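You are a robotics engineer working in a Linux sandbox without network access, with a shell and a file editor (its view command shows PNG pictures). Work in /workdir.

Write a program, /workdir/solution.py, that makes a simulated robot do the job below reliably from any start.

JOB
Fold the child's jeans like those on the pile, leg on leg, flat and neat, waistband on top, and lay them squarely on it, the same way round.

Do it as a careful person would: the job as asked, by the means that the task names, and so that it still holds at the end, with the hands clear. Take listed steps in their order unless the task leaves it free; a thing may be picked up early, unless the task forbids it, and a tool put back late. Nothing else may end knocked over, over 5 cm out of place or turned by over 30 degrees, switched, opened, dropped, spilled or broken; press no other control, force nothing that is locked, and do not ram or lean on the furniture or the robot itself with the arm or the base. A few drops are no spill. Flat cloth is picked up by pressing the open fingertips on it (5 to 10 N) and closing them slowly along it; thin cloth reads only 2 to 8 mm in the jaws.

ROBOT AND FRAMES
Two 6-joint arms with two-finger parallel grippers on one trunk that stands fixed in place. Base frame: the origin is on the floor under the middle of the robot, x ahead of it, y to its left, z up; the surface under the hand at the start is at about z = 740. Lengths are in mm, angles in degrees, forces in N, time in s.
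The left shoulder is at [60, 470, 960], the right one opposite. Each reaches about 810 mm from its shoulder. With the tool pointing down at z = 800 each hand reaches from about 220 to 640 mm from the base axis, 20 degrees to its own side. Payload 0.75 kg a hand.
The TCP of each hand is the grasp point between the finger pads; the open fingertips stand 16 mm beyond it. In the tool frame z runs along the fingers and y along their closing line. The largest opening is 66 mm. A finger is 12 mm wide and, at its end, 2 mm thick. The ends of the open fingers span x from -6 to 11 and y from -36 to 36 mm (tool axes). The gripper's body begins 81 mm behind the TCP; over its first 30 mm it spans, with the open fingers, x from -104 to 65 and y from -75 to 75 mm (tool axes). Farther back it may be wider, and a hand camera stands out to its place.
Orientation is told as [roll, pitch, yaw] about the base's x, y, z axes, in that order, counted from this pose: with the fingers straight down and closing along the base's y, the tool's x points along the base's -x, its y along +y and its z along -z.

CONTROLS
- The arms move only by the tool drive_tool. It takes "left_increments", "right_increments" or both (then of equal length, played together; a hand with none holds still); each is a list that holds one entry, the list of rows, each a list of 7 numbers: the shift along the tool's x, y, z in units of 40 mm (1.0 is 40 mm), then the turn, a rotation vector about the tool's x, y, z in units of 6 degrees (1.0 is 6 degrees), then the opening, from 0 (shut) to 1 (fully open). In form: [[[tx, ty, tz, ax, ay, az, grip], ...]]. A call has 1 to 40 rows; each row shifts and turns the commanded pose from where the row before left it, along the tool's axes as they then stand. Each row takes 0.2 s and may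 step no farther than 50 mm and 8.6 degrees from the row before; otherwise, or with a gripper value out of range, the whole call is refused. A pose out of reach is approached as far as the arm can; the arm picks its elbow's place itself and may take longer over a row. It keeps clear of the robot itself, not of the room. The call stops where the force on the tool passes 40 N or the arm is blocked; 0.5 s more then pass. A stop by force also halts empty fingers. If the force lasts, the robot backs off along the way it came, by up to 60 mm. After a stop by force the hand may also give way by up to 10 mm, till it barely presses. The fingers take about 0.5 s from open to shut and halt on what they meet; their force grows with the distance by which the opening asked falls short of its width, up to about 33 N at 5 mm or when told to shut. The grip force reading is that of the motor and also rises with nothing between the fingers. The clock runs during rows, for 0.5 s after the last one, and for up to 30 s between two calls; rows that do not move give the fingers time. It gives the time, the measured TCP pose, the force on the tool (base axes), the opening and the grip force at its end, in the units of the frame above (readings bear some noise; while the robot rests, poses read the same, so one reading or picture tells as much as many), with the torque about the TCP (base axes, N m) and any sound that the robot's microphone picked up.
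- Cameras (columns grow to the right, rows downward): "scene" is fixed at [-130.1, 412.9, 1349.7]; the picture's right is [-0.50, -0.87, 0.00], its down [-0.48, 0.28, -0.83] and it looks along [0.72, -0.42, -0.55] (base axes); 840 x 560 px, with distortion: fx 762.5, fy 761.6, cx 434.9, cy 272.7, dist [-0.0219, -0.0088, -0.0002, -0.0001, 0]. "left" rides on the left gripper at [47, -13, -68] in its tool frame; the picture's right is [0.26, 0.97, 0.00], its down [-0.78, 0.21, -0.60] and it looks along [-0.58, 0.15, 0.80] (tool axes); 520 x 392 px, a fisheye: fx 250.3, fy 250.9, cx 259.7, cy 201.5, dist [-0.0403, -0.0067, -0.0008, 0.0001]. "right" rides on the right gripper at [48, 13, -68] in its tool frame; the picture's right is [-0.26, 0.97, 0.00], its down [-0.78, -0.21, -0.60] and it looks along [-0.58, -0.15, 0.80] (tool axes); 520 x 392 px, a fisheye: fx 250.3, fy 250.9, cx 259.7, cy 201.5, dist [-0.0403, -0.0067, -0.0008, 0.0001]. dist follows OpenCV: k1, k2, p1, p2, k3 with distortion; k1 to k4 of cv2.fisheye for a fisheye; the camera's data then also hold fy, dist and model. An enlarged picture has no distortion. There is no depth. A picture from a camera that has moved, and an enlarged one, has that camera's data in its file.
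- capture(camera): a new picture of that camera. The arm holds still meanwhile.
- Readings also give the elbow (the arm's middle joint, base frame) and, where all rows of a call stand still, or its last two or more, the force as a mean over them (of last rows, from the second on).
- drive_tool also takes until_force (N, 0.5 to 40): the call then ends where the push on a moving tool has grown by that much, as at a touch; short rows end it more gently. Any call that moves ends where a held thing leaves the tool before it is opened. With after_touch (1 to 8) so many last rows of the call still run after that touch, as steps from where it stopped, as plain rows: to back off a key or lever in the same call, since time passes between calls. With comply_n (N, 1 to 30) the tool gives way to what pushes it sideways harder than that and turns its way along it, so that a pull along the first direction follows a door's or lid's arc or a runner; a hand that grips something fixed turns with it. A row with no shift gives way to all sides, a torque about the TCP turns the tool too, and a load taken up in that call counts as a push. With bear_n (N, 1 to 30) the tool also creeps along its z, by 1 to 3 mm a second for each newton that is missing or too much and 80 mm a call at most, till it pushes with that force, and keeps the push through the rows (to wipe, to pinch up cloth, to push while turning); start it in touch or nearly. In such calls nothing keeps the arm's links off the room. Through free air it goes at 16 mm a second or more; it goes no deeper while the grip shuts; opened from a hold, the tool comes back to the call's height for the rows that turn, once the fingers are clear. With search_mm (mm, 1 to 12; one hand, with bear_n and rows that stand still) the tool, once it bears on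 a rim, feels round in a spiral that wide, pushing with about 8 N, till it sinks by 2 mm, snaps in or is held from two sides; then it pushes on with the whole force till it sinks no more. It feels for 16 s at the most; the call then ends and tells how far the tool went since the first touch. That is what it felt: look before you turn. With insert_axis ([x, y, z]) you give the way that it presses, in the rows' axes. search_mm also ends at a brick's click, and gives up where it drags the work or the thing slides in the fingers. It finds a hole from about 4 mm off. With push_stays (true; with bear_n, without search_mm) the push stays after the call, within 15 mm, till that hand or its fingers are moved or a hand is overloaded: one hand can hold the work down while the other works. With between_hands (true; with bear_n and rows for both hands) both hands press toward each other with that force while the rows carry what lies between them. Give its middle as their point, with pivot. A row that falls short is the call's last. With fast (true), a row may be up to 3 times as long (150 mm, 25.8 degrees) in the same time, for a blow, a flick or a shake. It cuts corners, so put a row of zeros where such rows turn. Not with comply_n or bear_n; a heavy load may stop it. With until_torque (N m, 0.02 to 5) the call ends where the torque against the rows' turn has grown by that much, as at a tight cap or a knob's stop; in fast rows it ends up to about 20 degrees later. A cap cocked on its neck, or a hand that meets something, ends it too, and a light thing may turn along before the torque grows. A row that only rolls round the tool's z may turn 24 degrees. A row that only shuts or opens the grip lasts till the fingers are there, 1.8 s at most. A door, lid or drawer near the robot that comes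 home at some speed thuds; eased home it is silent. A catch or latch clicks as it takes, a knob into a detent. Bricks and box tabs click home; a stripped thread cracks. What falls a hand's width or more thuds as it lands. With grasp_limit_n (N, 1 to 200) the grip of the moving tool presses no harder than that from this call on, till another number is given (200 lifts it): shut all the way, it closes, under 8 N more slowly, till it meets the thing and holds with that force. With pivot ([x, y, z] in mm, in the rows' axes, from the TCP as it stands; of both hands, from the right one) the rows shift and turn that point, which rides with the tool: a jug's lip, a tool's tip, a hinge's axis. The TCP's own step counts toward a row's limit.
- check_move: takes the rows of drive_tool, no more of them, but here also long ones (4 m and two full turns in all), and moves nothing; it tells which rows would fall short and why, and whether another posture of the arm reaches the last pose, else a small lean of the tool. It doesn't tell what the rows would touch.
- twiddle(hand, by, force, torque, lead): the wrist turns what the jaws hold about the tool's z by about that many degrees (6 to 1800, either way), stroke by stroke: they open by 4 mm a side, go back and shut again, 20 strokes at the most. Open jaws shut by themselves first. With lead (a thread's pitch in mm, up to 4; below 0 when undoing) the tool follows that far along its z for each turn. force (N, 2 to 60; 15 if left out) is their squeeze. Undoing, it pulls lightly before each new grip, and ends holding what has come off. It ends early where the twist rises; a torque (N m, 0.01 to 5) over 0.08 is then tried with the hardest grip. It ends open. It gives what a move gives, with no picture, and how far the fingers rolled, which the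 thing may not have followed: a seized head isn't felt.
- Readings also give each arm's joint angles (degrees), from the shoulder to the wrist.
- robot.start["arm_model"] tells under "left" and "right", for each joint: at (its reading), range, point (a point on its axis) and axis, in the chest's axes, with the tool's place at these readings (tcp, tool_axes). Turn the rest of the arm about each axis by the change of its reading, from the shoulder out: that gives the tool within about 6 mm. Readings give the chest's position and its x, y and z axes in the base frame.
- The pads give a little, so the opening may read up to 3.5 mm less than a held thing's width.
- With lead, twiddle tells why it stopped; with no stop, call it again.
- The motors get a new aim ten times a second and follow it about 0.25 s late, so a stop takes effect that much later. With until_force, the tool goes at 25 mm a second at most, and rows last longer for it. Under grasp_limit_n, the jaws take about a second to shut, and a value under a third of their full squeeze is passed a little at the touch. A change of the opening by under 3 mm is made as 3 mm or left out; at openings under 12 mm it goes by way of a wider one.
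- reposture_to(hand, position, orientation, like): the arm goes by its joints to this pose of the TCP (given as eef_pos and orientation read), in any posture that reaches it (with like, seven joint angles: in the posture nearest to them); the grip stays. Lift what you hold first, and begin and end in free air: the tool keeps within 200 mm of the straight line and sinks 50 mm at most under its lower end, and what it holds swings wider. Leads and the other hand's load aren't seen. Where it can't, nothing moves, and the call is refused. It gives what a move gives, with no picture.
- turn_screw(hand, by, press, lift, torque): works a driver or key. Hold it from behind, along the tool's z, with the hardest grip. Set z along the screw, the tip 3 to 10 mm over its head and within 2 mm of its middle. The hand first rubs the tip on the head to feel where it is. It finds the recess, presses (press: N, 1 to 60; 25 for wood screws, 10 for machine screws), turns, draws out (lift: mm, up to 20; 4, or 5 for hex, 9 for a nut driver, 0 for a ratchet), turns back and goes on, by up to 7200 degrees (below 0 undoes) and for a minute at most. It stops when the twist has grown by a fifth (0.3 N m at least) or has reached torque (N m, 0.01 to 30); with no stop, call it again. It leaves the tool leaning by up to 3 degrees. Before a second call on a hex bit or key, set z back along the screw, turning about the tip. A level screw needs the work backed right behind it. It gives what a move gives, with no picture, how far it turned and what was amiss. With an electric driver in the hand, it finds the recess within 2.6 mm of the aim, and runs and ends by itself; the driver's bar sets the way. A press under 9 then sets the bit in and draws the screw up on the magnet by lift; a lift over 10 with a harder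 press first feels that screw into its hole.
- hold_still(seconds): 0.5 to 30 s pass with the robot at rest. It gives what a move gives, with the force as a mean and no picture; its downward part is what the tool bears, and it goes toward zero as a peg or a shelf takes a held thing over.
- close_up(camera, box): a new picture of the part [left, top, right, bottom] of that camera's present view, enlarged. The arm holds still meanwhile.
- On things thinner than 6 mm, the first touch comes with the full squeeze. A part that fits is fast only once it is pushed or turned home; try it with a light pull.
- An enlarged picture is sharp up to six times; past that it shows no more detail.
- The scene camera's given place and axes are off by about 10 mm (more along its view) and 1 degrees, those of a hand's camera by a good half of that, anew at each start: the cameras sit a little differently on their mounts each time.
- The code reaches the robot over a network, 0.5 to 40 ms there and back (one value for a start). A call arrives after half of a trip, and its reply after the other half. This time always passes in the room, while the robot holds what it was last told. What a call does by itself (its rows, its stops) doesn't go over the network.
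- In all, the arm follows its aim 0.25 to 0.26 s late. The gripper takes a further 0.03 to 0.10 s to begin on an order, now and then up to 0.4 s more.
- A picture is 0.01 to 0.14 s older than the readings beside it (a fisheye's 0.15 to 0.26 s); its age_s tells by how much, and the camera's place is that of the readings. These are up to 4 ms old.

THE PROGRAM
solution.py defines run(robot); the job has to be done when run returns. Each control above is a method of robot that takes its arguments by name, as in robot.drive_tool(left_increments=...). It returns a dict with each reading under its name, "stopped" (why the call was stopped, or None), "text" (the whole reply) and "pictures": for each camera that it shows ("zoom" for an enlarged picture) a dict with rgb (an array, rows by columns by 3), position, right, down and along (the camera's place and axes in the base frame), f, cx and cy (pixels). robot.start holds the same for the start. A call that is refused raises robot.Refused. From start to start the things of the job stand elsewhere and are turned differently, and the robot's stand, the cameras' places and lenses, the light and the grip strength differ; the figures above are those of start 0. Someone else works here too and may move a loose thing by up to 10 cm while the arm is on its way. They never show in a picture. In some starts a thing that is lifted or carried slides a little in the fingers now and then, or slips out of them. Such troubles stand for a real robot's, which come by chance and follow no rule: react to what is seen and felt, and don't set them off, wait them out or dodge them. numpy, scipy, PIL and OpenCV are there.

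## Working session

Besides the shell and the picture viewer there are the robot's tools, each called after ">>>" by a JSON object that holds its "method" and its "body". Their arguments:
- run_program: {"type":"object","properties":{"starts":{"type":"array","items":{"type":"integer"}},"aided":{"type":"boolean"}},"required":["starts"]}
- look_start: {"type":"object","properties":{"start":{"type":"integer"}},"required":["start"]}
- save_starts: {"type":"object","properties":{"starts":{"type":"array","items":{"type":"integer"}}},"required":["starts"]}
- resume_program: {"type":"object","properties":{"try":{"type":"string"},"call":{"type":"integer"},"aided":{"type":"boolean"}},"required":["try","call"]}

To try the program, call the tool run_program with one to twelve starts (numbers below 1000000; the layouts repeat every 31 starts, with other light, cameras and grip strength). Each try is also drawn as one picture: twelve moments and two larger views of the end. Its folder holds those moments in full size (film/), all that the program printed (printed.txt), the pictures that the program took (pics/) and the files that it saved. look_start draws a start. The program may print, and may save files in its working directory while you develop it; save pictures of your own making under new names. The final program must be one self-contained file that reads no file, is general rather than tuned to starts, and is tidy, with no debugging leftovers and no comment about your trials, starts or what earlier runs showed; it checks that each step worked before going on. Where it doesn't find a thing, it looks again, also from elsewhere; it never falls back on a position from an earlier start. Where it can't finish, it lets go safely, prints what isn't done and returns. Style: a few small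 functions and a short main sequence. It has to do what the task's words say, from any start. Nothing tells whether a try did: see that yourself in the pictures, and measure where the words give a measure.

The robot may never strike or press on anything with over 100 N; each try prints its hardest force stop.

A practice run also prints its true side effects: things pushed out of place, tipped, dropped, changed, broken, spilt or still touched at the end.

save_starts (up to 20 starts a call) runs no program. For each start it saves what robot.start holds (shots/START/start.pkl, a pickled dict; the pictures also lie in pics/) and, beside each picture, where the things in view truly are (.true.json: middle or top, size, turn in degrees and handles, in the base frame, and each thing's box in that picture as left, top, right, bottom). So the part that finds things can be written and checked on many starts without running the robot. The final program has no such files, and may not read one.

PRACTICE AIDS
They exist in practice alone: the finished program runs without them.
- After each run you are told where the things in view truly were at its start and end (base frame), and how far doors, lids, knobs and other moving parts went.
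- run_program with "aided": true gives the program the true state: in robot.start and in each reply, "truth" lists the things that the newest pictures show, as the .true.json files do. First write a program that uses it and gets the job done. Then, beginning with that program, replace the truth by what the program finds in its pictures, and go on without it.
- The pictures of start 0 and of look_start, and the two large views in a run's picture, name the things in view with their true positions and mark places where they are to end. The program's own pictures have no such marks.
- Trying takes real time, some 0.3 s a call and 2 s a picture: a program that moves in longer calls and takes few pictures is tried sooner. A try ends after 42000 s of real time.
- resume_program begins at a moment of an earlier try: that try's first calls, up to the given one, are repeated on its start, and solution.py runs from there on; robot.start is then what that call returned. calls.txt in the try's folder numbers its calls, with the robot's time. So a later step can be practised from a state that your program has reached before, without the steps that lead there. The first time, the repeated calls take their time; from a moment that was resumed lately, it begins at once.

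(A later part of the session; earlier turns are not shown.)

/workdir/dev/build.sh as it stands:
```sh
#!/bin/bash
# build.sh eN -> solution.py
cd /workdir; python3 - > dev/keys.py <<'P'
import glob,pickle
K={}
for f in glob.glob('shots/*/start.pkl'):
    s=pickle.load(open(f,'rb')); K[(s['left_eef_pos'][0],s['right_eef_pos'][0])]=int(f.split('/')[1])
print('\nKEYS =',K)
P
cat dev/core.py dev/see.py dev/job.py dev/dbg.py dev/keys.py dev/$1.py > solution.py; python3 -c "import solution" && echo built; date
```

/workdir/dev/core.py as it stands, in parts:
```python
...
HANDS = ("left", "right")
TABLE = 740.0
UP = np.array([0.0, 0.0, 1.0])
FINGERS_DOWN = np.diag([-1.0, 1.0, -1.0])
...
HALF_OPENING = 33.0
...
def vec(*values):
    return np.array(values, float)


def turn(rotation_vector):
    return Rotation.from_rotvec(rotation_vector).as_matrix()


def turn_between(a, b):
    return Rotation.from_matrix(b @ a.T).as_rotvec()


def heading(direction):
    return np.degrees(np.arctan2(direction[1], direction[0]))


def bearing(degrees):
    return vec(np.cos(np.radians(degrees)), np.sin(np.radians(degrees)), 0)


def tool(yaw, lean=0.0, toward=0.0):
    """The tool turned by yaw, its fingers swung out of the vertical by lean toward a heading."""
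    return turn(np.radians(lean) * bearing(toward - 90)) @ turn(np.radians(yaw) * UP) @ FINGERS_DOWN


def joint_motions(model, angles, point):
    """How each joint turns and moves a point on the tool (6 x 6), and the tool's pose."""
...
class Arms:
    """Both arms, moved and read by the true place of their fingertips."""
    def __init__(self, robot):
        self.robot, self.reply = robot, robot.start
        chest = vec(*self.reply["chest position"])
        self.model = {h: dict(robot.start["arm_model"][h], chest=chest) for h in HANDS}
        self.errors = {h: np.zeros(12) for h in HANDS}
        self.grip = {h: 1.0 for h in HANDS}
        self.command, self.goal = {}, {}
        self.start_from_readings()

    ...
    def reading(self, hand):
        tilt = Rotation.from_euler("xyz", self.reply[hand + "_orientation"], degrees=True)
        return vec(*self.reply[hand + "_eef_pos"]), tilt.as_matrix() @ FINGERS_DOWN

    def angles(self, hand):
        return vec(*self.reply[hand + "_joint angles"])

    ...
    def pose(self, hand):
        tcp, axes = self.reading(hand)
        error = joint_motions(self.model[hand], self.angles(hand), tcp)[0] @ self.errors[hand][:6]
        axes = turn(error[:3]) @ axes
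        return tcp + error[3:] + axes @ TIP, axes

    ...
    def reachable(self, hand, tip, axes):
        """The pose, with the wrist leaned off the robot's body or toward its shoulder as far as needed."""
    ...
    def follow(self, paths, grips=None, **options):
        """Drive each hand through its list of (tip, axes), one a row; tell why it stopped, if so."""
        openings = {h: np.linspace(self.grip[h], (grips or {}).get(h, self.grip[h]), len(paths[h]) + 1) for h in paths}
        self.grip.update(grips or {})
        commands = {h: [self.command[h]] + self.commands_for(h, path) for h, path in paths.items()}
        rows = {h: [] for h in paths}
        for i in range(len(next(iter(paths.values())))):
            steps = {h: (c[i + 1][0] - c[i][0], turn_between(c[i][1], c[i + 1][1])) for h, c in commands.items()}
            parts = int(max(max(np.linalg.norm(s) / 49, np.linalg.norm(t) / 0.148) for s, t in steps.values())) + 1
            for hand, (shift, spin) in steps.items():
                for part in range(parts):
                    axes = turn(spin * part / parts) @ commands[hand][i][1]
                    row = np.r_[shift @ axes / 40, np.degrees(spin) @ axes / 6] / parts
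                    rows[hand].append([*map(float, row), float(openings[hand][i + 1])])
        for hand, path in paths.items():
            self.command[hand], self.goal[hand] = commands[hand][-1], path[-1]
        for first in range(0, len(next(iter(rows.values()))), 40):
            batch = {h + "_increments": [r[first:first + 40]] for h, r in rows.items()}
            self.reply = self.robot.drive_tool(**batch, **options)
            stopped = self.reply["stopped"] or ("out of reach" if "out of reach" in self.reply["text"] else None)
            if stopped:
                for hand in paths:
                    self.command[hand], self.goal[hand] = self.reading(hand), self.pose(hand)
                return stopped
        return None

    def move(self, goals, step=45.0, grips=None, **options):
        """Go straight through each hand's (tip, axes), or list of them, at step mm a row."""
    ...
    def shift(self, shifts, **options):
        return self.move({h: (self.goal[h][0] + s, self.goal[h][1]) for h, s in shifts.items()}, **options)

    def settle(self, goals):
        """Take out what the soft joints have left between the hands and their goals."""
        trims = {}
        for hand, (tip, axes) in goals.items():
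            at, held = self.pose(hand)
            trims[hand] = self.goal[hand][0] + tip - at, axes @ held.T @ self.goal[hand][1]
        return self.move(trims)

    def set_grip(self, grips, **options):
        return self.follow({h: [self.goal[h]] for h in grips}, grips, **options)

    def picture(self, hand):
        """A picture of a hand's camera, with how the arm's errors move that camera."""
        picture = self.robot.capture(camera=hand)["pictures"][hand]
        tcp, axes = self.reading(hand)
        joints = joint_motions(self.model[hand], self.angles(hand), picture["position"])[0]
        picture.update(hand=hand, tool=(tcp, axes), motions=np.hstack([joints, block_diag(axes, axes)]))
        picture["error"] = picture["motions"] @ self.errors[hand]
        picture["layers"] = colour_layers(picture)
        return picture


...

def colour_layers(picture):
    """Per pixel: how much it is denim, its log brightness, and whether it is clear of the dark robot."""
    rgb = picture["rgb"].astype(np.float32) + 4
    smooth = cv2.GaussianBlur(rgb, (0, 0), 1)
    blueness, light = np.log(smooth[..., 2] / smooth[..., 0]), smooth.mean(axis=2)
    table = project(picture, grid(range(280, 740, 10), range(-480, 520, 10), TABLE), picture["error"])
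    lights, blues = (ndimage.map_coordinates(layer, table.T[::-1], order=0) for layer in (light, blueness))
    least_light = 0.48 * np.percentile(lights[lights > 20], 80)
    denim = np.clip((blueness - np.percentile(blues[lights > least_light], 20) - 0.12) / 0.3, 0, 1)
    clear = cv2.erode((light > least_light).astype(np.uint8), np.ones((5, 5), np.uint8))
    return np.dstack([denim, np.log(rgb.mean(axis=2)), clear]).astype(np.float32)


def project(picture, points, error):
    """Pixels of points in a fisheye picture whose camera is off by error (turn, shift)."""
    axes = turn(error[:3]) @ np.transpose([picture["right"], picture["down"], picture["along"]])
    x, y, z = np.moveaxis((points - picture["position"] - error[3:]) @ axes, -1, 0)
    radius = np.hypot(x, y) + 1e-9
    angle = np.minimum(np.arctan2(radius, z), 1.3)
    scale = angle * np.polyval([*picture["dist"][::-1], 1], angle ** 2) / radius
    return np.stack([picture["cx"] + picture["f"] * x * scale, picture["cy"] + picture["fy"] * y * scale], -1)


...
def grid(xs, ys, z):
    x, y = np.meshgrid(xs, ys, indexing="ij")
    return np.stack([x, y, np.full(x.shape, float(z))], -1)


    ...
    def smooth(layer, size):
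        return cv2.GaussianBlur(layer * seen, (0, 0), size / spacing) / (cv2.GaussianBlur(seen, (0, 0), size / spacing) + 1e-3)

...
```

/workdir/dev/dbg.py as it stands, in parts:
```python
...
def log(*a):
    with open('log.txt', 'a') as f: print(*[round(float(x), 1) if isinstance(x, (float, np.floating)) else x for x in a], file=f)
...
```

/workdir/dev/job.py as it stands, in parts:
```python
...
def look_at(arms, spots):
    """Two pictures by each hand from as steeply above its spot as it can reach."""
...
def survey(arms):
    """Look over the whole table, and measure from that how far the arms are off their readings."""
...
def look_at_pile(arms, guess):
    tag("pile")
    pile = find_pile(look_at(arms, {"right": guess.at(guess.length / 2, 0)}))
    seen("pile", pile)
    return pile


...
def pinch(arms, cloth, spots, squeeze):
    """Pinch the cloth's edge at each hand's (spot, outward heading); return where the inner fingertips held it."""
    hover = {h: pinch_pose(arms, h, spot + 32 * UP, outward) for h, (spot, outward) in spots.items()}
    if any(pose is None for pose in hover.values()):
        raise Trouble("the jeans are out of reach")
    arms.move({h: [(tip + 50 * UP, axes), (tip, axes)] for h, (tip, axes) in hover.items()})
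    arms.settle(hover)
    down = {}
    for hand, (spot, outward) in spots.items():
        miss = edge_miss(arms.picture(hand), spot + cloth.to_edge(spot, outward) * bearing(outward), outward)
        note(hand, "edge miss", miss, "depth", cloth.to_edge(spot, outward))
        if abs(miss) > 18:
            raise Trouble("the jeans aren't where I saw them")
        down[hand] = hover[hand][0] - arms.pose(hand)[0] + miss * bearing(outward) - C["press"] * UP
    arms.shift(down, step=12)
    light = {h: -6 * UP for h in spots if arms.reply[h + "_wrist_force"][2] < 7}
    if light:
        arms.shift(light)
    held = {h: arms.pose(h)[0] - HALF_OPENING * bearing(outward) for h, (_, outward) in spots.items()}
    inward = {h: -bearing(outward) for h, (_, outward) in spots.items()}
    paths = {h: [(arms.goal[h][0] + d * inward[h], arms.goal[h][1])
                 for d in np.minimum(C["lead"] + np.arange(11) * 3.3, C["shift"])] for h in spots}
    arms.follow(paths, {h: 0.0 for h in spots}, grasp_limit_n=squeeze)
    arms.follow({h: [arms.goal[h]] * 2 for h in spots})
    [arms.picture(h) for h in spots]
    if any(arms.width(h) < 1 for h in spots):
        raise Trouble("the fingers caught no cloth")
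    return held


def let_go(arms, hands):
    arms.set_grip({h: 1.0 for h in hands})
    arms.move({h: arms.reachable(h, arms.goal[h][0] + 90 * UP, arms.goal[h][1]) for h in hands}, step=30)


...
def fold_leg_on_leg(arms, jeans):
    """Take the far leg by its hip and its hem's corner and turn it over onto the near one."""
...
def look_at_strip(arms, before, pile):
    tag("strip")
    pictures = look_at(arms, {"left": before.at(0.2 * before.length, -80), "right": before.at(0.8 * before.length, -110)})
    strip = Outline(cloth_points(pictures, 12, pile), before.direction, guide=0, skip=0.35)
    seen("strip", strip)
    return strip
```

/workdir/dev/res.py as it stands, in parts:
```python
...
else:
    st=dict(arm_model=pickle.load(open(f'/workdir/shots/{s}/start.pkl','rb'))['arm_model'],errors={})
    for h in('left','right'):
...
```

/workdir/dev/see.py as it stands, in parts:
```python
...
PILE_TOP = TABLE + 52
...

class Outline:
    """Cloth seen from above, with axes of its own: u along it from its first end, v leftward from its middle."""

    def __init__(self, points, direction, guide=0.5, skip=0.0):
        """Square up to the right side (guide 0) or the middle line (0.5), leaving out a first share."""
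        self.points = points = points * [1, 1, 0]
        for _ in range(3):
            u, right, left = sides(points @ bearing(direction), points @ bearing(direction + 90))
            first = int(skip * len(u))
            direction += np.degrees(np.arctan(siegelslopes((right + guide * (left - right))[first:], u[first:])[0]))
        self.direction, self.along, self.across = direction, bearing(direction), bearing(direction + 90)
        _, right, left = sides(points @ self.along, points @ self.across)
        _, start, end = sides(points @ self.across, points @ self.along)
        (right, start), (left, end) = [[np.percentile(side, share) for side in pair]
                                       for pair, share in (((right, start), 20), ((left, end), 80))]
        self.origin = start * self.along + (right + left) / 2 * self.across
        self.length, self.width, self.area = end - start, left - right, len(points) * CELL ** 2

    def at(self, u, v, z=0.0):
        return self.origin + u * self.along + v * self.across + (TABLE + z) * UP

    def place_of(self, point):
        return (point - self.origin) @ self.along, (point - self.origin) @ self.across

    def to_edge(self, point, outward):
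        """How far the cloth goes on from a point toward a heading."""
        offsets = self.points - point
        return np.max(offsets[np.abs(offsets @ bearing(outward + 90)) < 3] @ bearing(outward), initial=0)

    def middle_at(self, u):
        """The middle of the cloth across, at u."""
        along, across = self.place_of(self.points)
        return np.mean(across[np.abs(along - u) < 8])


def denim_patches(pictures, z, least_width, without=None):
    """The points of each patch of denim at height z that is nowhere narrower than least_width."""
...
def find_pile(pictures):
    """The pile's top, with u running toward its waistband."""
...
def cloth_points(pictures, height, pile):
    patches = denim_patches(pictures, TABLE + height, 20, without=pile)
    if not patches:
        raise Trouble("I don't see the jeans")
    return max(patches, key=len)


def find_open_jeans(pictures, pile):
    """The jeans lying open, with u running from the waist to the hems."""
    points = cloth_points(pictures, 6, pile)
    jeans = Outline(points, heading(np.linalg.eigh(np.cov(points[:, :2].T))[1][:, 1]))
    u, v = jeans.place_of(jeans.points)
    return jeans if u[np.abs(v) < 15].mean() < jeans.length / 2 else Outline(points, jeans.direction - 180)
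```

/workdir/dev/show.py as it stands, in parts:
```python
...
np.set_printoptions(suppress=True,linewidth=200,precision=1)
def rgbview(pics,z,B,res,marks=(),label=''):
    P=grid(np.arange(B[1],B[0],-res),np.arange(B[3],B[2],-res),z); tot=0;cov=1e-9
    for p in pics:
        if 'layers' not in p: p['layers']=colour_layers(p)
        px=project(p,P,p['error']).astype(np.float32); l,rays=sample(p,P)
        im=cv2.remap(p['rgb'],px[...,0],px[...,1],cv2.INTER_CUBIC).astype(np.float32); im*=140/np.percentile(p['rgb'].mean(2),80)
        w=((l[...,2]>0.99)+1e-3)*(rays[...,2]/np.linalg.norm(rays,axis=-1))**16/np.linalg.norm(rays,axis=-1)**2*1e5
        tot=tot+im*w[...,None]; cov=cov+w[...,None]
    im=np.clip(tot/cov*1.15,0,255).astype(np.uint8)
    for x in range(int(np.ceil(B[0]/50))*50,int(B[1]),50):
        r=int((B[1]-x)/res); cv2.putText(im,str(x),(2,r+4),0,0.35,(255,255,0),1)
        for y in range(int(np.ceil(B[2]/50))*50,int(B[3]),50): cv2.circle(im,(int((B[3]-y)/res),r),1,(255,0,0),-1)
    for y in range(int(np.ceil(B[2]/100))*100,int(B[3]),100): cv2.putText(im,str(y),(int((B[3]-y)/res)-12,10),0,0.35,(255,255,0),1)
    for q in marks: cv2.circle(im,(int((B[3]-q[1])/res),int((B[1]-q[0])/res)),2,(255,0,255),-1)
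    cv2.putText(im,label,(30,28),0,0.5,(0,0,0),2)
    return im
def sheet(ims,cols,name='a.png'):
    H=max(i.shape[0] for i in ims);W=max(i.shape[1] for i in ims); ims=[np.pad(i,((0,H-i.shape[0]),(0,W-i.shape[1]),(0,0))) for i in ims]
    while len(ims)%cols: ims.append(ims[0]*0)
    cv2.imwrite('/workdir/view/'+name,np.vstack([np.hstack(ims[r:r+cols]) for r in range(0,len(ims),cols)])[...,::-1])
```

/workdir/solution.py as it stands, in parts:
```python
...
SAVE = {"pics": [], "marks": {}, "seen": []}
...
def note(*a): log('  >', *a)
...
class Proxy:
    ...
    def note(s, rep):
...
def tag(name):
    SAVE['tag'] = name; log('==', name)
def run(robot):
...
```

View /workdir/view/a.png

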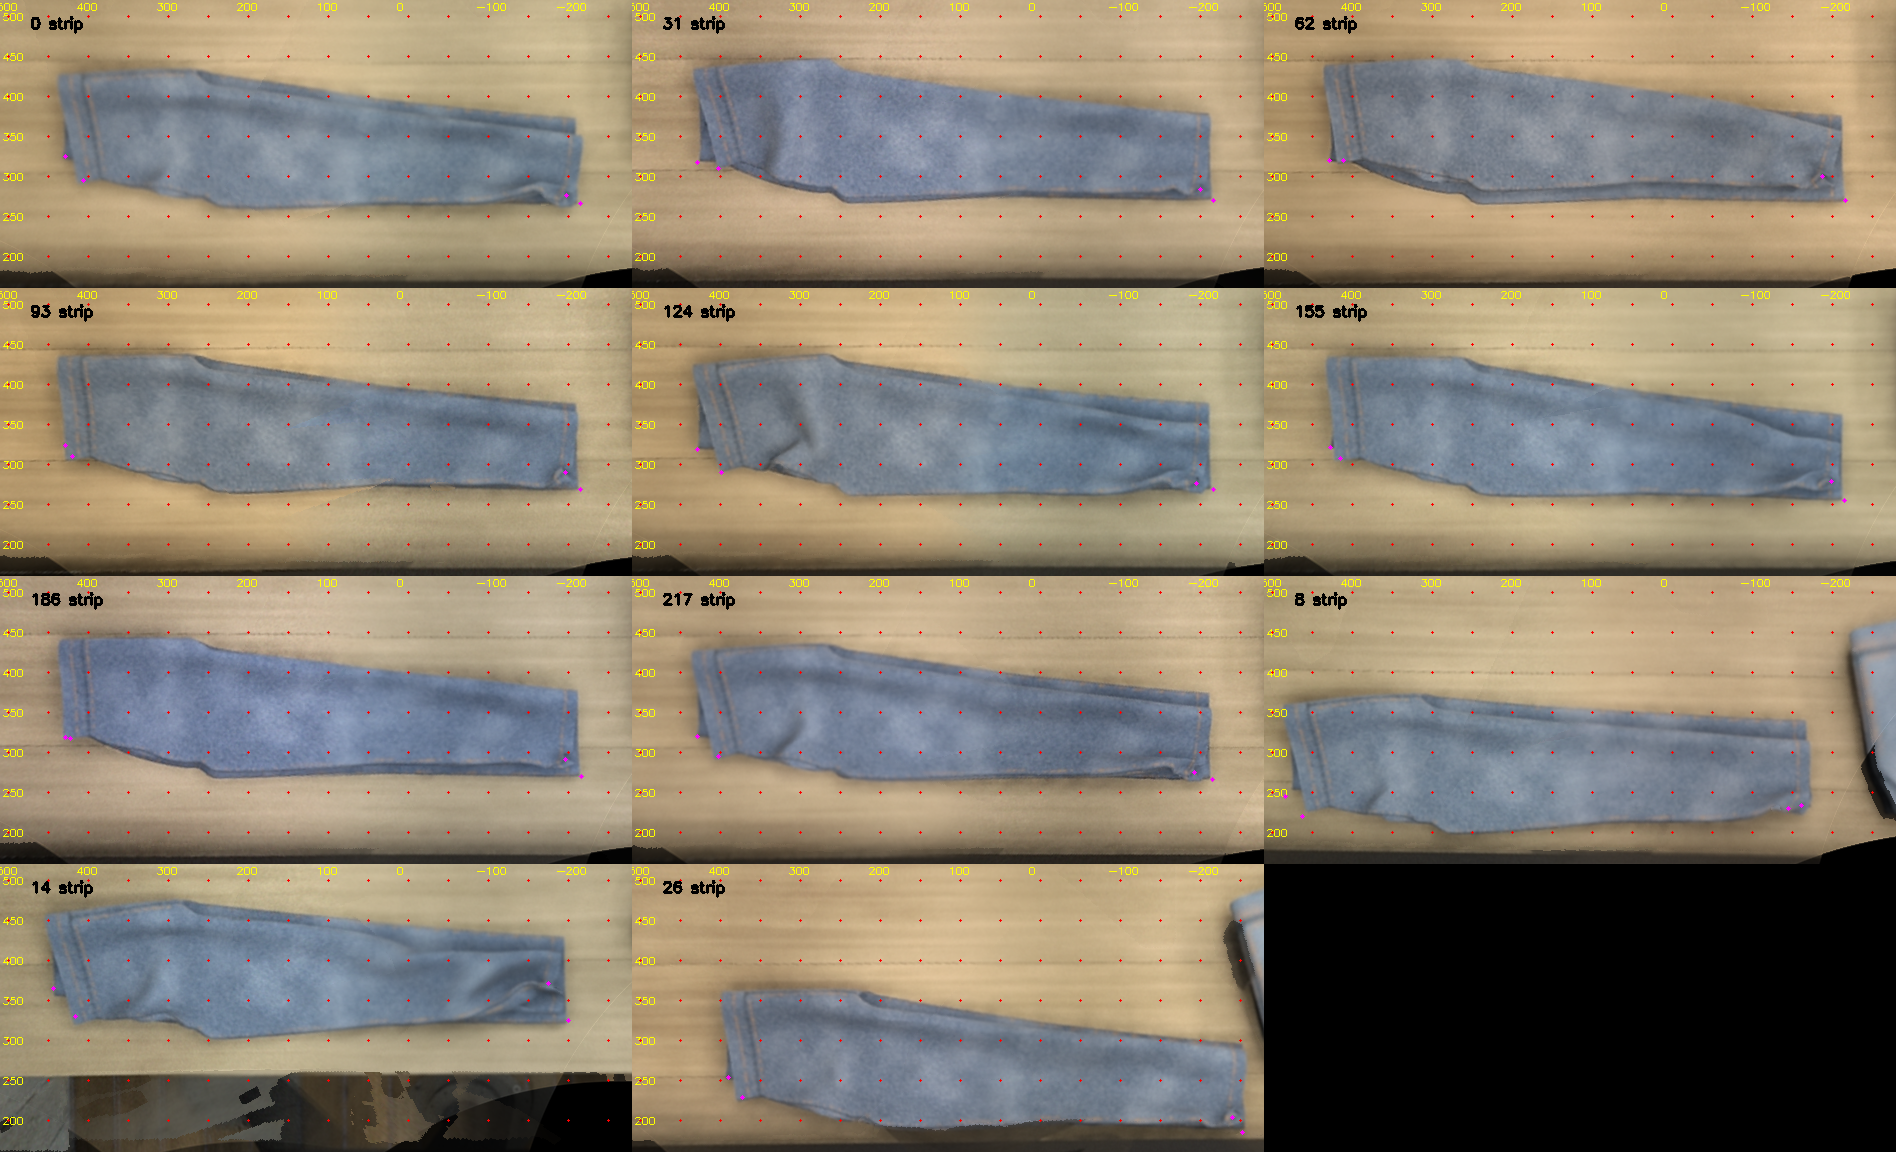

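```bash
cd /workdir/dev
cat > /tmp/v.py <<'E'
import sys; sys.path.insert(0,'/workdir/dev')
from show import *
ims=[]
for s,h in ((15,'left'),(14,'right'),(14,'left'),(0,'right'),(0,'left'),(15,'right')):
    S=pickle.load(open(f'/workdir/runs/015_start{s}/log.pkl','rb'))
    ps=[p for p in S['pics'] if p['tag']=='pinch1' and p['hand']==h]
    if not ps: continue
    p=ps[0]; im=p['rgb'].copy(); tip,ax=p['tip']
    P=np.array([[*(tip+ax[:,1]*k)[:2],746] for k in range(-33,34,11)])
    for q in project(p,P,p['error']): cv2.circle(im,tuple(map(int,q)),2,(255,0,0),-1)
    o=[x for x in S['seen'] if x[0]=='jeans'][0][2]; pts=o['points']+[0,0,746]; pts=pts[np.linalg.norm(pts[:,:2]-tip[:2],axis=1)<90][::7]
    for q in project(p,pts,p['error']): cv2.circle(im,tuple(map(int,q)),0,(255,255,0),-1)
    for q in project(p,np.array(p['truth']['small jeans']['own_corners'],float),p['error']): cv2.circle(im,tuple(map(int,q)),3,(255,0,255),-1)
    ims.append(im); print(s,h,tip,np.degrees(np.arccos(-ax[2,2])))
sheet(ims,3)
E
python3 /tmp/v.py; grep -h "SEEN pile" ../runs/015_start{0,31,62,8,14,15,26}/log.txt; grep -E "misfit|SEEN jeans" ../runs/015_start{14,15,8}/log.txt | cut -c1-250
```

```text
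15 left [737.9 309.  772.2] 37.834984069434576
14 right [ 706.7 -167.   773.3] 40.42147494398954
14 left [652.5 347.2 765.4] 14.009625180402091
0 right [ 642.3 -195.3  773.2] 20.150043649678533
0 left [613.5 319.4 772.1] 0.12334252470155357
  > SEEN pile origin [ 310.  -382.5] dir 0.0 L 225.0 W 170.0 A 370.8
  > SEEN pile origin [ 310.  -383.8] dir 0.0 L 225.0 W 167.5 A 368.6
  > SEEN pile origin [ 310.  -382.5] dir 0.0 L 222.5 W 170.0 A 366.6
  > SEEN pile origin [ 227.7 -343.6] dir 11.3 L 228.9 W 172.5 A 380.1
  > SEEN pile origin [ 388.5 -350.5] dir -26.6 L 227.0 W 169.9 A 371.8
  > SEEN pile origin [ 443.2 -343.9] dir -9.1 L 229.2 W 171.5 A 377.5
  > SEEN pile origin [ 270.3 -379.3] dir 16.9 L 227.8 W 174.2 A 385.5
../runs/015_start14/log.txt:  > misfit [ 5  7  6 12  6  6  7  9  7  8  9  8  6  8] {'left': array([-2. , -0.5,  0.3,  5. ,  1.7, -0.6]), 'right': array([ 0.1, -0.2, -0.2,  1.2,  0.3,  1.8])}
../runs/015_start14/log.txt:  > SEEN jeans origin [474.4 453.7] dir -85.3 L 641.1 W 366.4 A 1738.2
../runs/015_start15/log.txt:  > misfit [4 6 5 9 5 5 6 8 7 9 6 8 8 8] {'left': array([ 0.4, -0. , -0.4, -3.4,  0.9,  0.3]), 'right': array([-0.5,  0.3, -0.8,  3.1, -1.4, -1.5])}
../runs/015_start15/log.txt:  > SEEN jeans origin [589.4 426.9] dir -95.6 L 646.7 W 368.1 A 1760.4
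../runs/015_start8/log.txt:  > misfit [ 5  5  4 10  4  5  5 10  7  9 11  8  4  5] {'left': array([ 0.5,  0.5, -0.8,  1.6, -1.2,  2. ]), 'right': array([-0.7, -0.2, -0. , -2.5,  3.2, -1.3])}
../runs/015_start8/log.txt:  > SEEN jeans origin [368.8 490.7] dir -83.8 L 646.9 W 368.2 A 1757.0
```

View /workdir/view/a.png

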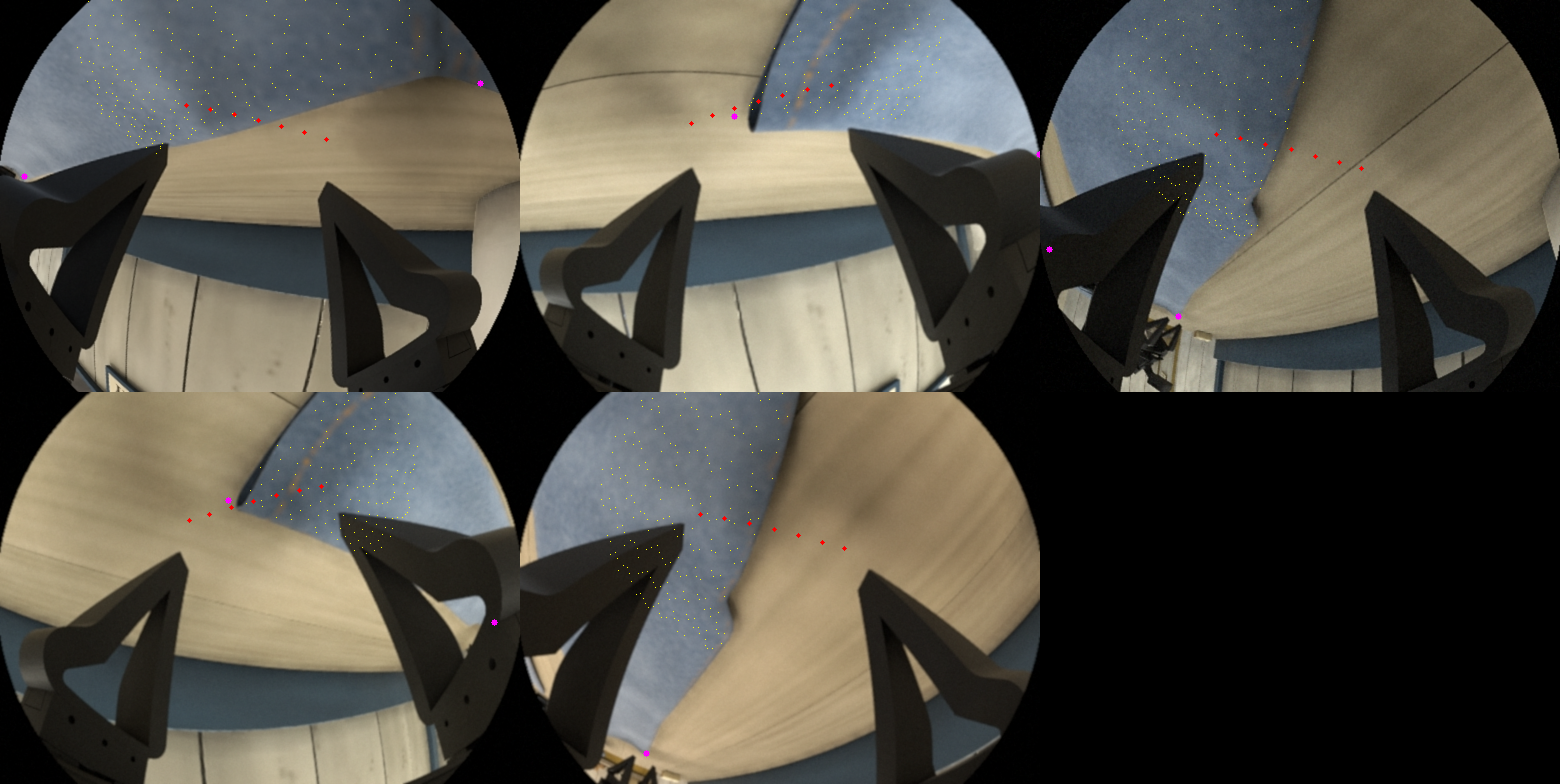

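```bash
cd /workdir/dev; cat > /tmp/t.py <<'E'
import sys; sys.path.insert(0,'/workdir/dev')
from show import *
for s in (15,14,0):
  S=pickle.load(open(f'/workdir/runs/015_start{s}/log.pkl','rb'))
  for h in HANDS:
    o=[]
    for picture in S['pics']:
        if picture['hand']!=h: continue
        rgb = picture["rgb"].astype(np.float32) + 4; smooth = cv2.GaussianBlur(rgb, (0, 0), 1)
        blueness, light = np.log(smooth[..., 2] / smooth[..., 0]), smooth.mean(axis=2)
        table = project(picture, grid(range(280, 740, 10), range(-480, 520, 10), TABLE), picture["error"])
        lights, blues = (ndimage.map_coordinates(layer, table.T[::-1], order=0) for layer in (light, blueness))
        L=np.percentile(lights[lights > 20], 80); o.append('%.0f/%.2f'%(L,np.percentile(blues[lights > .48*L], 20)))
    print(s,h[0],' '.join(o))
E
python3 /tmp/t.py
```

```text
15 l 152/-0.35 162/-0.35 148/-0.34 153/-0.34 151/-0.34 132/-0.38 140/-0.34 155/0.06
15 r 151/-0.43 172/-0.41 150/-0.43 152/-0.42 145/-0.43 151/-0.42 154/-0.42 150/-0.42 151/-0.41
14 l 137/-0.29 135/-0.29 130/-0.28 139/-0.28 138/-0.28 126/-0.30 126/-0.30 133/-0.28 135/-0.26 138/-0.28 145/-0.30 138/-0.30
14 r 203/-0.26 199/-0.25 192/-0.26 187/-0.27 191/-0.27 193/-0.27 185/-0.27 206/-0.26 190/-0.26 183/0.00 195/-0.20 195/-0.26 194/-0.28 184/-0.29
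0 l 147/-0.39 142/-0.39 136/-0.39 156/-0.37 150/-0.37 138/-0.42 161/-0.41 165/-0.37 116/-0.41 154/-0.37 154/-0.39 154/-0.40
0 r 174/-0.32 170/-0.32 165/-0.32 168/-0.33 172/-0.33 167/-0.33 173/-0.33 182/-0.32 176/-0.32 159/-0.35 159/-0.33 143/-0.35 174/-0.34 170/-0.35
```

```bash
cd /workdir/dev; python3 - <<'E'
s=open('core.py').read()
a=s.index("def colour_layers"); b=s.index("def project")
s=s[:a]+'''def light_and_blueness(picture):
    smooth = cv2.GaussianBlur(picture["rgb"].astype(np.float32) + 4, (0, 0), 1)
    return smooth.mean(axis=2), np.log(smooth[..., 2] / smooth[..., 0])


def wood_colour(picture):
    """The brightness and blueness of the bare table in a picture."""
    table = project(picture, grid(range(280, 740, 10), range(-480, 520, 10), TABLE), picture["error"])
    light, blueness = (ndimage.map_coordinates(layer, table.T[::-1], order=0) for layer in light_and_blueness(picture))
    bright = np.percentile(light[light > 20], 80)
    return bright, np.percentile(blueness[light > bright / 2], 20)


def colour_layers(picture):
    """Per pixel: how much it is denim, its log brightness, and whether it is clear of the dark robot."""
    (light, blueness), (wood_light, wood_blueness) = light_and_blueness(picture), picture["wood"]
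    denim = np.clip((blueness - wood_blueness - 0.12) / 0.3, 0, 1)
    clear = cv2.erode((light > 0.46 * wood_light).astype(np.uint8), np.ones((5, 5), np.uint8))
    return np.dstack([denim, np.log(picture["rgb"].mean(axis=2) + 4), clear]).astype(np.float32)


'''+s[b:]
s=s.replace('''        picture["layers"] = colour_layers(picture)
''','''        self.woods[hand].append(wood_colour(picture))
        picture["wood"] = np.median(self.woods[hand], axis=0)
        picture["layers"] = colour_layers(picture)
''').replace('''        self.grip = {h: 1.0 for h in HANDS}
''','''        self.grip = {h: 1.0 for h in HANDS}
        self.woods = {h: [] for h in HANDS}
''')
open('core.py','w').write(s)
s=open('show.py').read().replace("if 'layers' not in p: p['layers']=colour_layers(p)","prep(p)").replace("def rgbview","def prep(p):\n    if 'wood' not in p: p['wood']=wood_colour(p)\n    if 'layers' not in p: p['layers']=colour_layers(p)\n    return p\ndef rgbview"); open('show.py','w').write(s)
s=open('see.py').read()
s=s.replace('''            direction += np.degrees(np.arctan(siegelslopes((right + guide * (left - right))[first:], u[first:])[0]))
''','''            direction += slant(u[first:], (right + guide * (left - right))[first:])
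''').replace('''class Outline:''','''def slant(u, v):
    """The angle of the line on which most of the points lie."""
    near = np.abs(v - np.polyval(siegelslopes(v, u), u)) < 5
    return np.degrees(np.arctan(np.polyfit(u[near], v[near], 1)[0]))


class Outline:''').replace('''    def to_edge(''','''    def placed(self, origin, direction):
        """The same outline moved to another origin and direction."""
        moved = copy.copy(self)
        moved.origin, moved.direction = origin * [1, 1, 0], direction
        moved.along, moved.across = bearing(direction), bearing(direction + 90)
        moved.points = moved.origin + np.transpose(self.place_of(self.points)) @ [moved.along, moved.across]
        return moved

    def to_edge(''')
open('see.py','w').write(s)
s=open('core.py').read(); open('core.py','w').write("import copy\n\n"+s)
E
cat >> job.py <<'E'


def arc(start, end, height, count):
    shares = np.arange(1, count + 1) / count
    return [start + (end - start) * (1 - np.cos(np.pi * s)) / 2 + height * np.sin(np.pi * s) * UP for s in shares]


def turn_over(arms, hand, end, height):
    """Carry what a hand holds in an arc to a point, and let go there."""
    start, axes = arms.goal[hand][0], tool(heading(arms.goal[hand][1][:, 1]) - 90)
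    path = [arms.reachable(hand, tip, axes) for tip in arc(start, end, height, int(np.linalg.norm(end - start) / 21))]
    arms.follow({hand: path})
    arms.settle({hand: path[-1]})
    arms.picture(hand)
    let_go(arms, [hand])


def take_by_both_ends(arms, strip, pile):
    """Pinch the waist, draw the hems clear of the pile and pinch them; return the strip and the (u, v) held."""
    places = {}
    for hand, u, outward in (("left", 0, strip.direction + 180), ("right", strip.length, strip.direction)):
        inside = strip.at(u, strip.middle_at(abs(u - 25))) - 60 * bearing(outward)
        spot = inside + (strip.to_edge(inside, outward) - C["end_depth"][hand == "right"]) * bearing(outward)
        places[hand] = strip.place_of(pinch(arms, strip, {hand: (spot, outward)}, C["squeeze2"])[hand])
        note(hand, "held", *places[hand], "of", strip.length, strip.width)
        if hand == "left":
            gap = np.linalg.norm(pile.points - strip.at(strip.length, strip.middle_at(strip.length - 25), -TABLE), axis=1).min()
            if gap < 75:
                strip = strip.placed(strip.origin - (90 - gap) * strip.along, strip.direction)
            arms.move({hand: (strip.at(*places[hand], 15), arms.goal[hand][1])}, step=20)
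    return strip, places


def fold_in_thirds(arms, strip, pile):
    """Fold the hems over the knees and the waist over both, into a packet as long as the pile."""
    tag("pinch2")
    strip, places = take_by_both_ends(arms, strip, pile)
    (waist_u, waist_v), (hem_u, hem_v) = places["left"], places["right"]
    tag("fold2")
    lane = strip.placed(vec(np.clip(strip.at(0.55 * strip.length, 0)[0], 360, 395), 365, 0), -90)
    arms.move({"left": [(strip.at(waist_u, waist_v, 25), arms.goal["left"][1]), (lane.at(waist_u, waist_v, 22), tool(0))],
               "right": [(strip.at(hem_u - 8, hem_v, 75), arms.goal["right"][1]), (lane.at(hem_u - 8, hem_v, 75), tool(0))]}, step=25)
    crease = 2 * pile.length + C["crease"]
    turn_over(arms, "right", lane.at(2 * crease - hem_u, hem_v + C["hem_in"], 28), C["H2"])
    tag("doubled")
    pull = lane.at(waist_u, waist_v) - lane.at(0.6 * crease, -10)
    lane = lane.placed(lane.origin + 105 * pull / np.linalg.norm(pull), -90)
    arms.move({"left": (lane.at(waist_u, waist_v, 22), tool(0))}, step=20)
    pictures = look_at(arms, {"right": lane.at(crease - 80, 0)})
    doubled = Outline(cloth_points(pictures, 14, pile), -90, guide=0, skip=0.45)
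    seen("doubled", doubled); note("left tip in doubled", *doubled.place_of(arms.pose("left")[0]), "crease", crease)
    arms.move({"right": (vec(400, -230, 1000), tool(20))})
    tag("fold3")
    side = waist_v + (strip.width - doubled.width) / 2 + C["waist_in"]
    turn_over(arms, "left", doubled.at(doubled.length - waist_u - C["waist_gap"], side, C["z3"]), C["H3"])
    return doubled


# ---------------------------------------------------------------- laying it on the pile

def scooping(direction, lean):
    """The tool pointing toward a heading, one finger above the other."""
    return tool(direction - 90, lean, direction)


def look_at_packet(arms, doubled, pile):
    tag("packet")
    centre = doubled.at(0.75 * doubled.length, 0)
    arms.move({"left": (vec(centre[0], centre[1] + 230, 970), tool(-90))})
    packet = Outline(cloth_points(look_at(arms, {"right": centre}), 22, pile), doubled.direction)
    seen("packet", packet)
    tag("packetL"); seen("packetL", Outline(cloth_points([arms.picture("left")], 20, pile), doubled.direction))
    return packet


def scoop_up(arms, packet, pile):
    """Slide one finger under the packet's waistband end and shut; return the (u, v) held."""
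    inward, lean = packet.direction + 180, C["lean"]
    axes = scooping(inward, lean)
    lift = HALF_OPENING * axes[:, 1] + 3 * UP
    ready = packet.at(packet.length + C["before"], C["scoop_v"], 15) + lift, axes
    arms.move({"right": [(ready[0] + 110 * UP + 15 * packet.along, scooping(inward, 35)), (ready[0] + 45 * UP, axes), ready]})
    arms.settle({"right": ready})
    arms.picture("right")
    arms.shift({"right": ready[0] - arms.pose("right")[0] - 27 * UP}, step=10)
    arms.shift({"right": -C["advance"] * packet.along}, step=10)
    arms.picture("right")
    arms.set_grip({"right": 0.0}, grasp_limit_n=25)
    arms.picture("right")
    tag("heldL"); seen("heldL", Outline(cloth_points([arms.picture("left")], 20, pile), packet.direction))
    place = packet.place_of(arms.pose("right")[0])
    note("scooped", *place)
    return place


def lay_on_pile(arms, packet, place, pile):
    """Let the packet hang from the hand, set its lower end on the pile's near edge and lay it down along the pile."""
    tag("carry")
    (u, v), tip, inward, back = place, arms.pose("right")[0], packet.direction + 180, pile.direction + 180
    top, near = PILE_TOP - TABLE, (pile.length - packet.length) / 2
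    way = [(tip + 50 * UP + 20 * packet.along, scooping(inward, 50)),
           (tip + 140 * UP + 80 * packet.along, scooping(inward, 30)),
           (tip * [1, 1, 0] + 170 * packet.along + (PILE_TOP + u + 30) * UP, scooping(inward + 30, 0)),
           (pile.at(near + C["touch"], v, top + u + 30), scooping(back, 0))]
    arms.move({"right": [arms.reachable("right", *pose) for pose in way], "left": [(vec(380, 100, 930), tool(-85, 25, -85))] * 4}, step=28)
    arms.picture("left")
    tag("lay")
    path = [arms.reachable("right", pile.at(near + C["touch"] + (u - C["lay_short"] - C["touch"]) * np.sin(angle), v, top + 28 + (u - 38) * np.cos(angle)),
                           scooping(back, C["lay_lean"] * angle / (np.pi / 2))) for angle in np.linspace(0, np.pi / 2, 15)]
    arms.move({"right": path[0]}, step=20)
    arms.picture("left")
    arms.follow({"right": path[1:]})
    arms.settle({"right": path[-1]})
    arms.picture("left"); note("release lean", np.degrees(np.arcsin(-path[-1][1][:, 2] @ pile.along)))
    tag("release")
    arms.shift({"right": 10 * UP}, step=4, grips={"right": 0.6})
    tip = arms.goal["right"][0]
    arms.move({"right": [arms.reachable("right", tip + 45 * pile.along + 30 * UP, scooping(back, 25)),
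                         arms.reachable("right", tip + 65 * pile.along + 100 * UP, scooping(back, 10))]}, step=15)
    arms.set_grip({"right": 1.0})
    arms.picture("left")
E
cat > e11.py <<'E'

C = dict(press=36, lead=12, shift=45, hip_u=90, hip_depth=25, corner_depth=32, squeeze1=25, short=(0, 0), H=0.92, hem_z=[20, 70, 120, 100, 45, 6],
         end_depth=(38, 34), squeeze2=15, crease=22, hem_in=0, H2=60, waist_in=3, waist_gap=2, z3=40, H3=135,
         lean=54, before=12, scoop_v=0, advance=70, touch=0, lay_short=10, lay_lean=45)
VAR = {31: dict(hip_u=70, end_depth=(30, 28)), 62: dict(hem_z=[20, 85, 140, 110, 45, 6], end_depth=(46, 42), lean=48), 93: dict(hip_u=105, squeeze2=25, H3=160, z3=30), 124: dict(corner_depth=26, H3=110, lay_lean=10)}
def main(robot):
    arms = Arms(robot); tag('survey'); pictures = survey(arms)
    pile = look_at_pile(arms, find_pile(pictures[3:4]))
    jeans = find_open_jeans(pictures[:3] + pictures[4:], pile); seen('jeans', jeans)
    fold_leg_on_leg(arms, jeans)
    strip = look_at_strip(arms, jeans, pile)
    doubled = fold_in_thirds(arms, strip, pile)
    pile = look_at_pile(arms, pile)
    packet = look_at_packet(arms, doubled, pile)
    tag('scoop'); place = scoop_up(arms, packet, pile)
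    lay_on_pile(arms, packet, place, pile)
    tag('end'); pictures = look_at(arms, {'right': pile.at(pile.length / 2, 0)})
    seen('end', Outline(min(denim_patches(pictures, PILE_TOP + 22, 100), key=lambda p: p[:, 1].mean()), pile.direction))
E
./build.sh e11
cat > mock.py <<'E'
# kinematic dry run of solution.py: vision stubbed from truth; checks code paths and joint ranges.  mock.py START px py dir
import sys,os; sys.path.insert(0,'/workdir'); os.makedirs('/tmp/mock',exist_ok=True); os.chdir('/tmp/mock')
import numpy as np, pickle, json, glob, cv2, solution as S
from scipy.spatial.transform import Rotation
from solution import *
def one(s,pl):
    if os.path.exists('log.txt'): os.remove('log.txt')
    start=pickle.load(open(f'/workdir/shots/{s}/start.pkl','rb'))
    K=[t for f in glob.glob(f'/workdir/shots/{s}/pics/*.true.json') for t in json.load(open(f))['things'] if t['name']=='small jeans'][0]
    K=np.array(K['own_corners'])*[1,1,0]; O=(K[2]+K[3])/2; az=heading((K[0]+K[1])/2-O); bad=[]
    def poly(P,O,az):
        g=grid(np.arange(-10,660,2.5),np.arange(-200,200,2.5),0).reshape(-1,3); g=g[[cv2.pointPolygonTest(np.float32(P),tuple(q[:2]),False)>=0 for q in g]]
        return O+g[:,:2]@[bearing(az),bearing(az+90)]
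    half=[(0,0),(0,125),(190,180),(644,187),(644,82),(175,0)]
    class R:
        Refused=Exception
        def __init__(r):
            r.start=start; r.rep=dict(start); r.M={h:dict(start['arm_model'][h],chest=vec(*start['chest position'])) for h in HANDS}
            r.a={h:vec(*start[h+'_joint angles']) for h in HANDS}; r.p={h:joint_motions(r.M[h],r.a[h],np.zeros(3))[1] for h in HANDS}
        def drive_tool(r,**kw):
            for h in HANDS:
                for row in kw.get(h+'_increments',[[]])[0]:
                    p,A=r.p[h]; row=np.array(row); p=p+A@row[:3]*40; A=turn(A@np.radians(row[3:6]*6))@A; r.p[h]=p,A; a=r.a[h]; m=r.M[h]; mv=[any(x) for x in m['axis']]; w=vec(200,200,200,1,1,1)
                    for _ in range(5):
                        J,(at,held)=joint_motions(m,a,p); miss=np.r_[turn_between(held,A),p-at]*w; Q=J*w[:,None]; a[mv]+=np.degrees(np.linalg.solve(Q.T@Q+20*np.eye(6),Q.T@miss))
                    b=[f'J{i+1}={a[i]:.0f}' for i,(lo,hi) in enumerate(m['range']) if mv[i] and not lo+3<a[i]<hi-3]
                    if b or np.linalg.norm(miss)>3: bad.append((S.SAVE.get('tag'),h[0],b,p.round().astype(int).tolist()))
                    r.rep.update({h+'_eef_pos':p.tolist(),h+'_orientation':Rotation.from_matrix(A@FINGERS_DOWN).as_euler('xyz',degrees=True).tolist(),h+'_joint angles':a.tolist(),h+'_width':max(4,66*row[6]),h+'_wrist_force':[0,0,10]})
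            r.rep.update(stopped=None,text='',t=r.rep['t']+0.5+0.2*len(next(v for k,v in kw.items() if 'incr' in k)[0])); return dict(r.rep)
    Arms.picture=lambda self,h:dict(hand=h)
    S.calibrate=lambda p:({h:np.zeros(12) for h in HANDS},np.zeros(3)); S.edge_miss=lambda *a:0
    pile=Outline(poly([(0,-85),(0,85),(226,85),(226,-85)],vec(*pl[:2],0)-113*bearing(pl[2]),pl[2]),pl[2]); S.find_pile=lambda *a:pile
    S.denim_patches=lambda *a,**k:[pile.points]
    def cloth(*a):
        t=S.SAVE['tag']
        if t in('survey','pile') and not cloth.__dict__.get('n'): cloth.n=1; return poly(half[1:]+[(u,-v) for u,v in half[-2:0:-1]],O,az)
        if t=='strip': return poly([(u,-max(v,14)) for u,v in half],O,az)
        if t=='doubled': return poly([(0,-14),(0,-125),(190,-180),(475,-184),(475,-58),(175,-14)],vec(485,468,0),-90)
        return poly([(243,-14),(243,-181),(475,-184),(475,-14)],vec(485,468,0),-90)
    S.cloth_points=cloth
    S.run(R()); L=open('log.txt').read()
    if 'Traceback' in L: print(L[L.index('Traceback'):][-900:])
    seen=set(); print(s,pl,'t',[l for l in L.split('\n') if ' t=' in l][-1].split()[1],[b for b in bad if not((b[0],b[1]) in seen or seen.add((b[0],b[1])))])
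for s,pl in {0:(424,-385,0),1:(611,-384,-25),4:(432,-312,27),8:(351,-308,12),9:(400,-358,-20),12:(478,-403,22),14:(496,-405,-28),15:(557,-367,-10),26:(378,-348,16),29:(377,-412,-1),30:(455,-378,28),21:(365,-355,7)}.items(): one(s,pl)
E
python3 mock.py
```

```text
built
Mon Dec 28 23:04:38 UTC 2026
0 (424, -385, 0) t t=121.2 []
1 (611, -384, -25) t t=120.0 []
4 (432, -312, 27) t t=121.4 []
8 (351, -308, 12) t t=121.0 []
9 (400, -358, -20) t t=120.4 []
12 (478, -403, 22) t t=122.8 []
14 (496, -405, -28) t t=120.2 [('pinch1', 'r', ['J2=67'], [703, -185, 762])]
15 (557, -367, -10) t t=120.2 [('pinch1', 'l', ['J2=68'], [724, 341, 751])]
26 (378, -348, 16) t t=121.6 []
29 (377, -412, -1) t t=121.0 []
30 (455, -378, 28) t t=122.0 []
21 (365, -355, 7) t t=121.0 []
```

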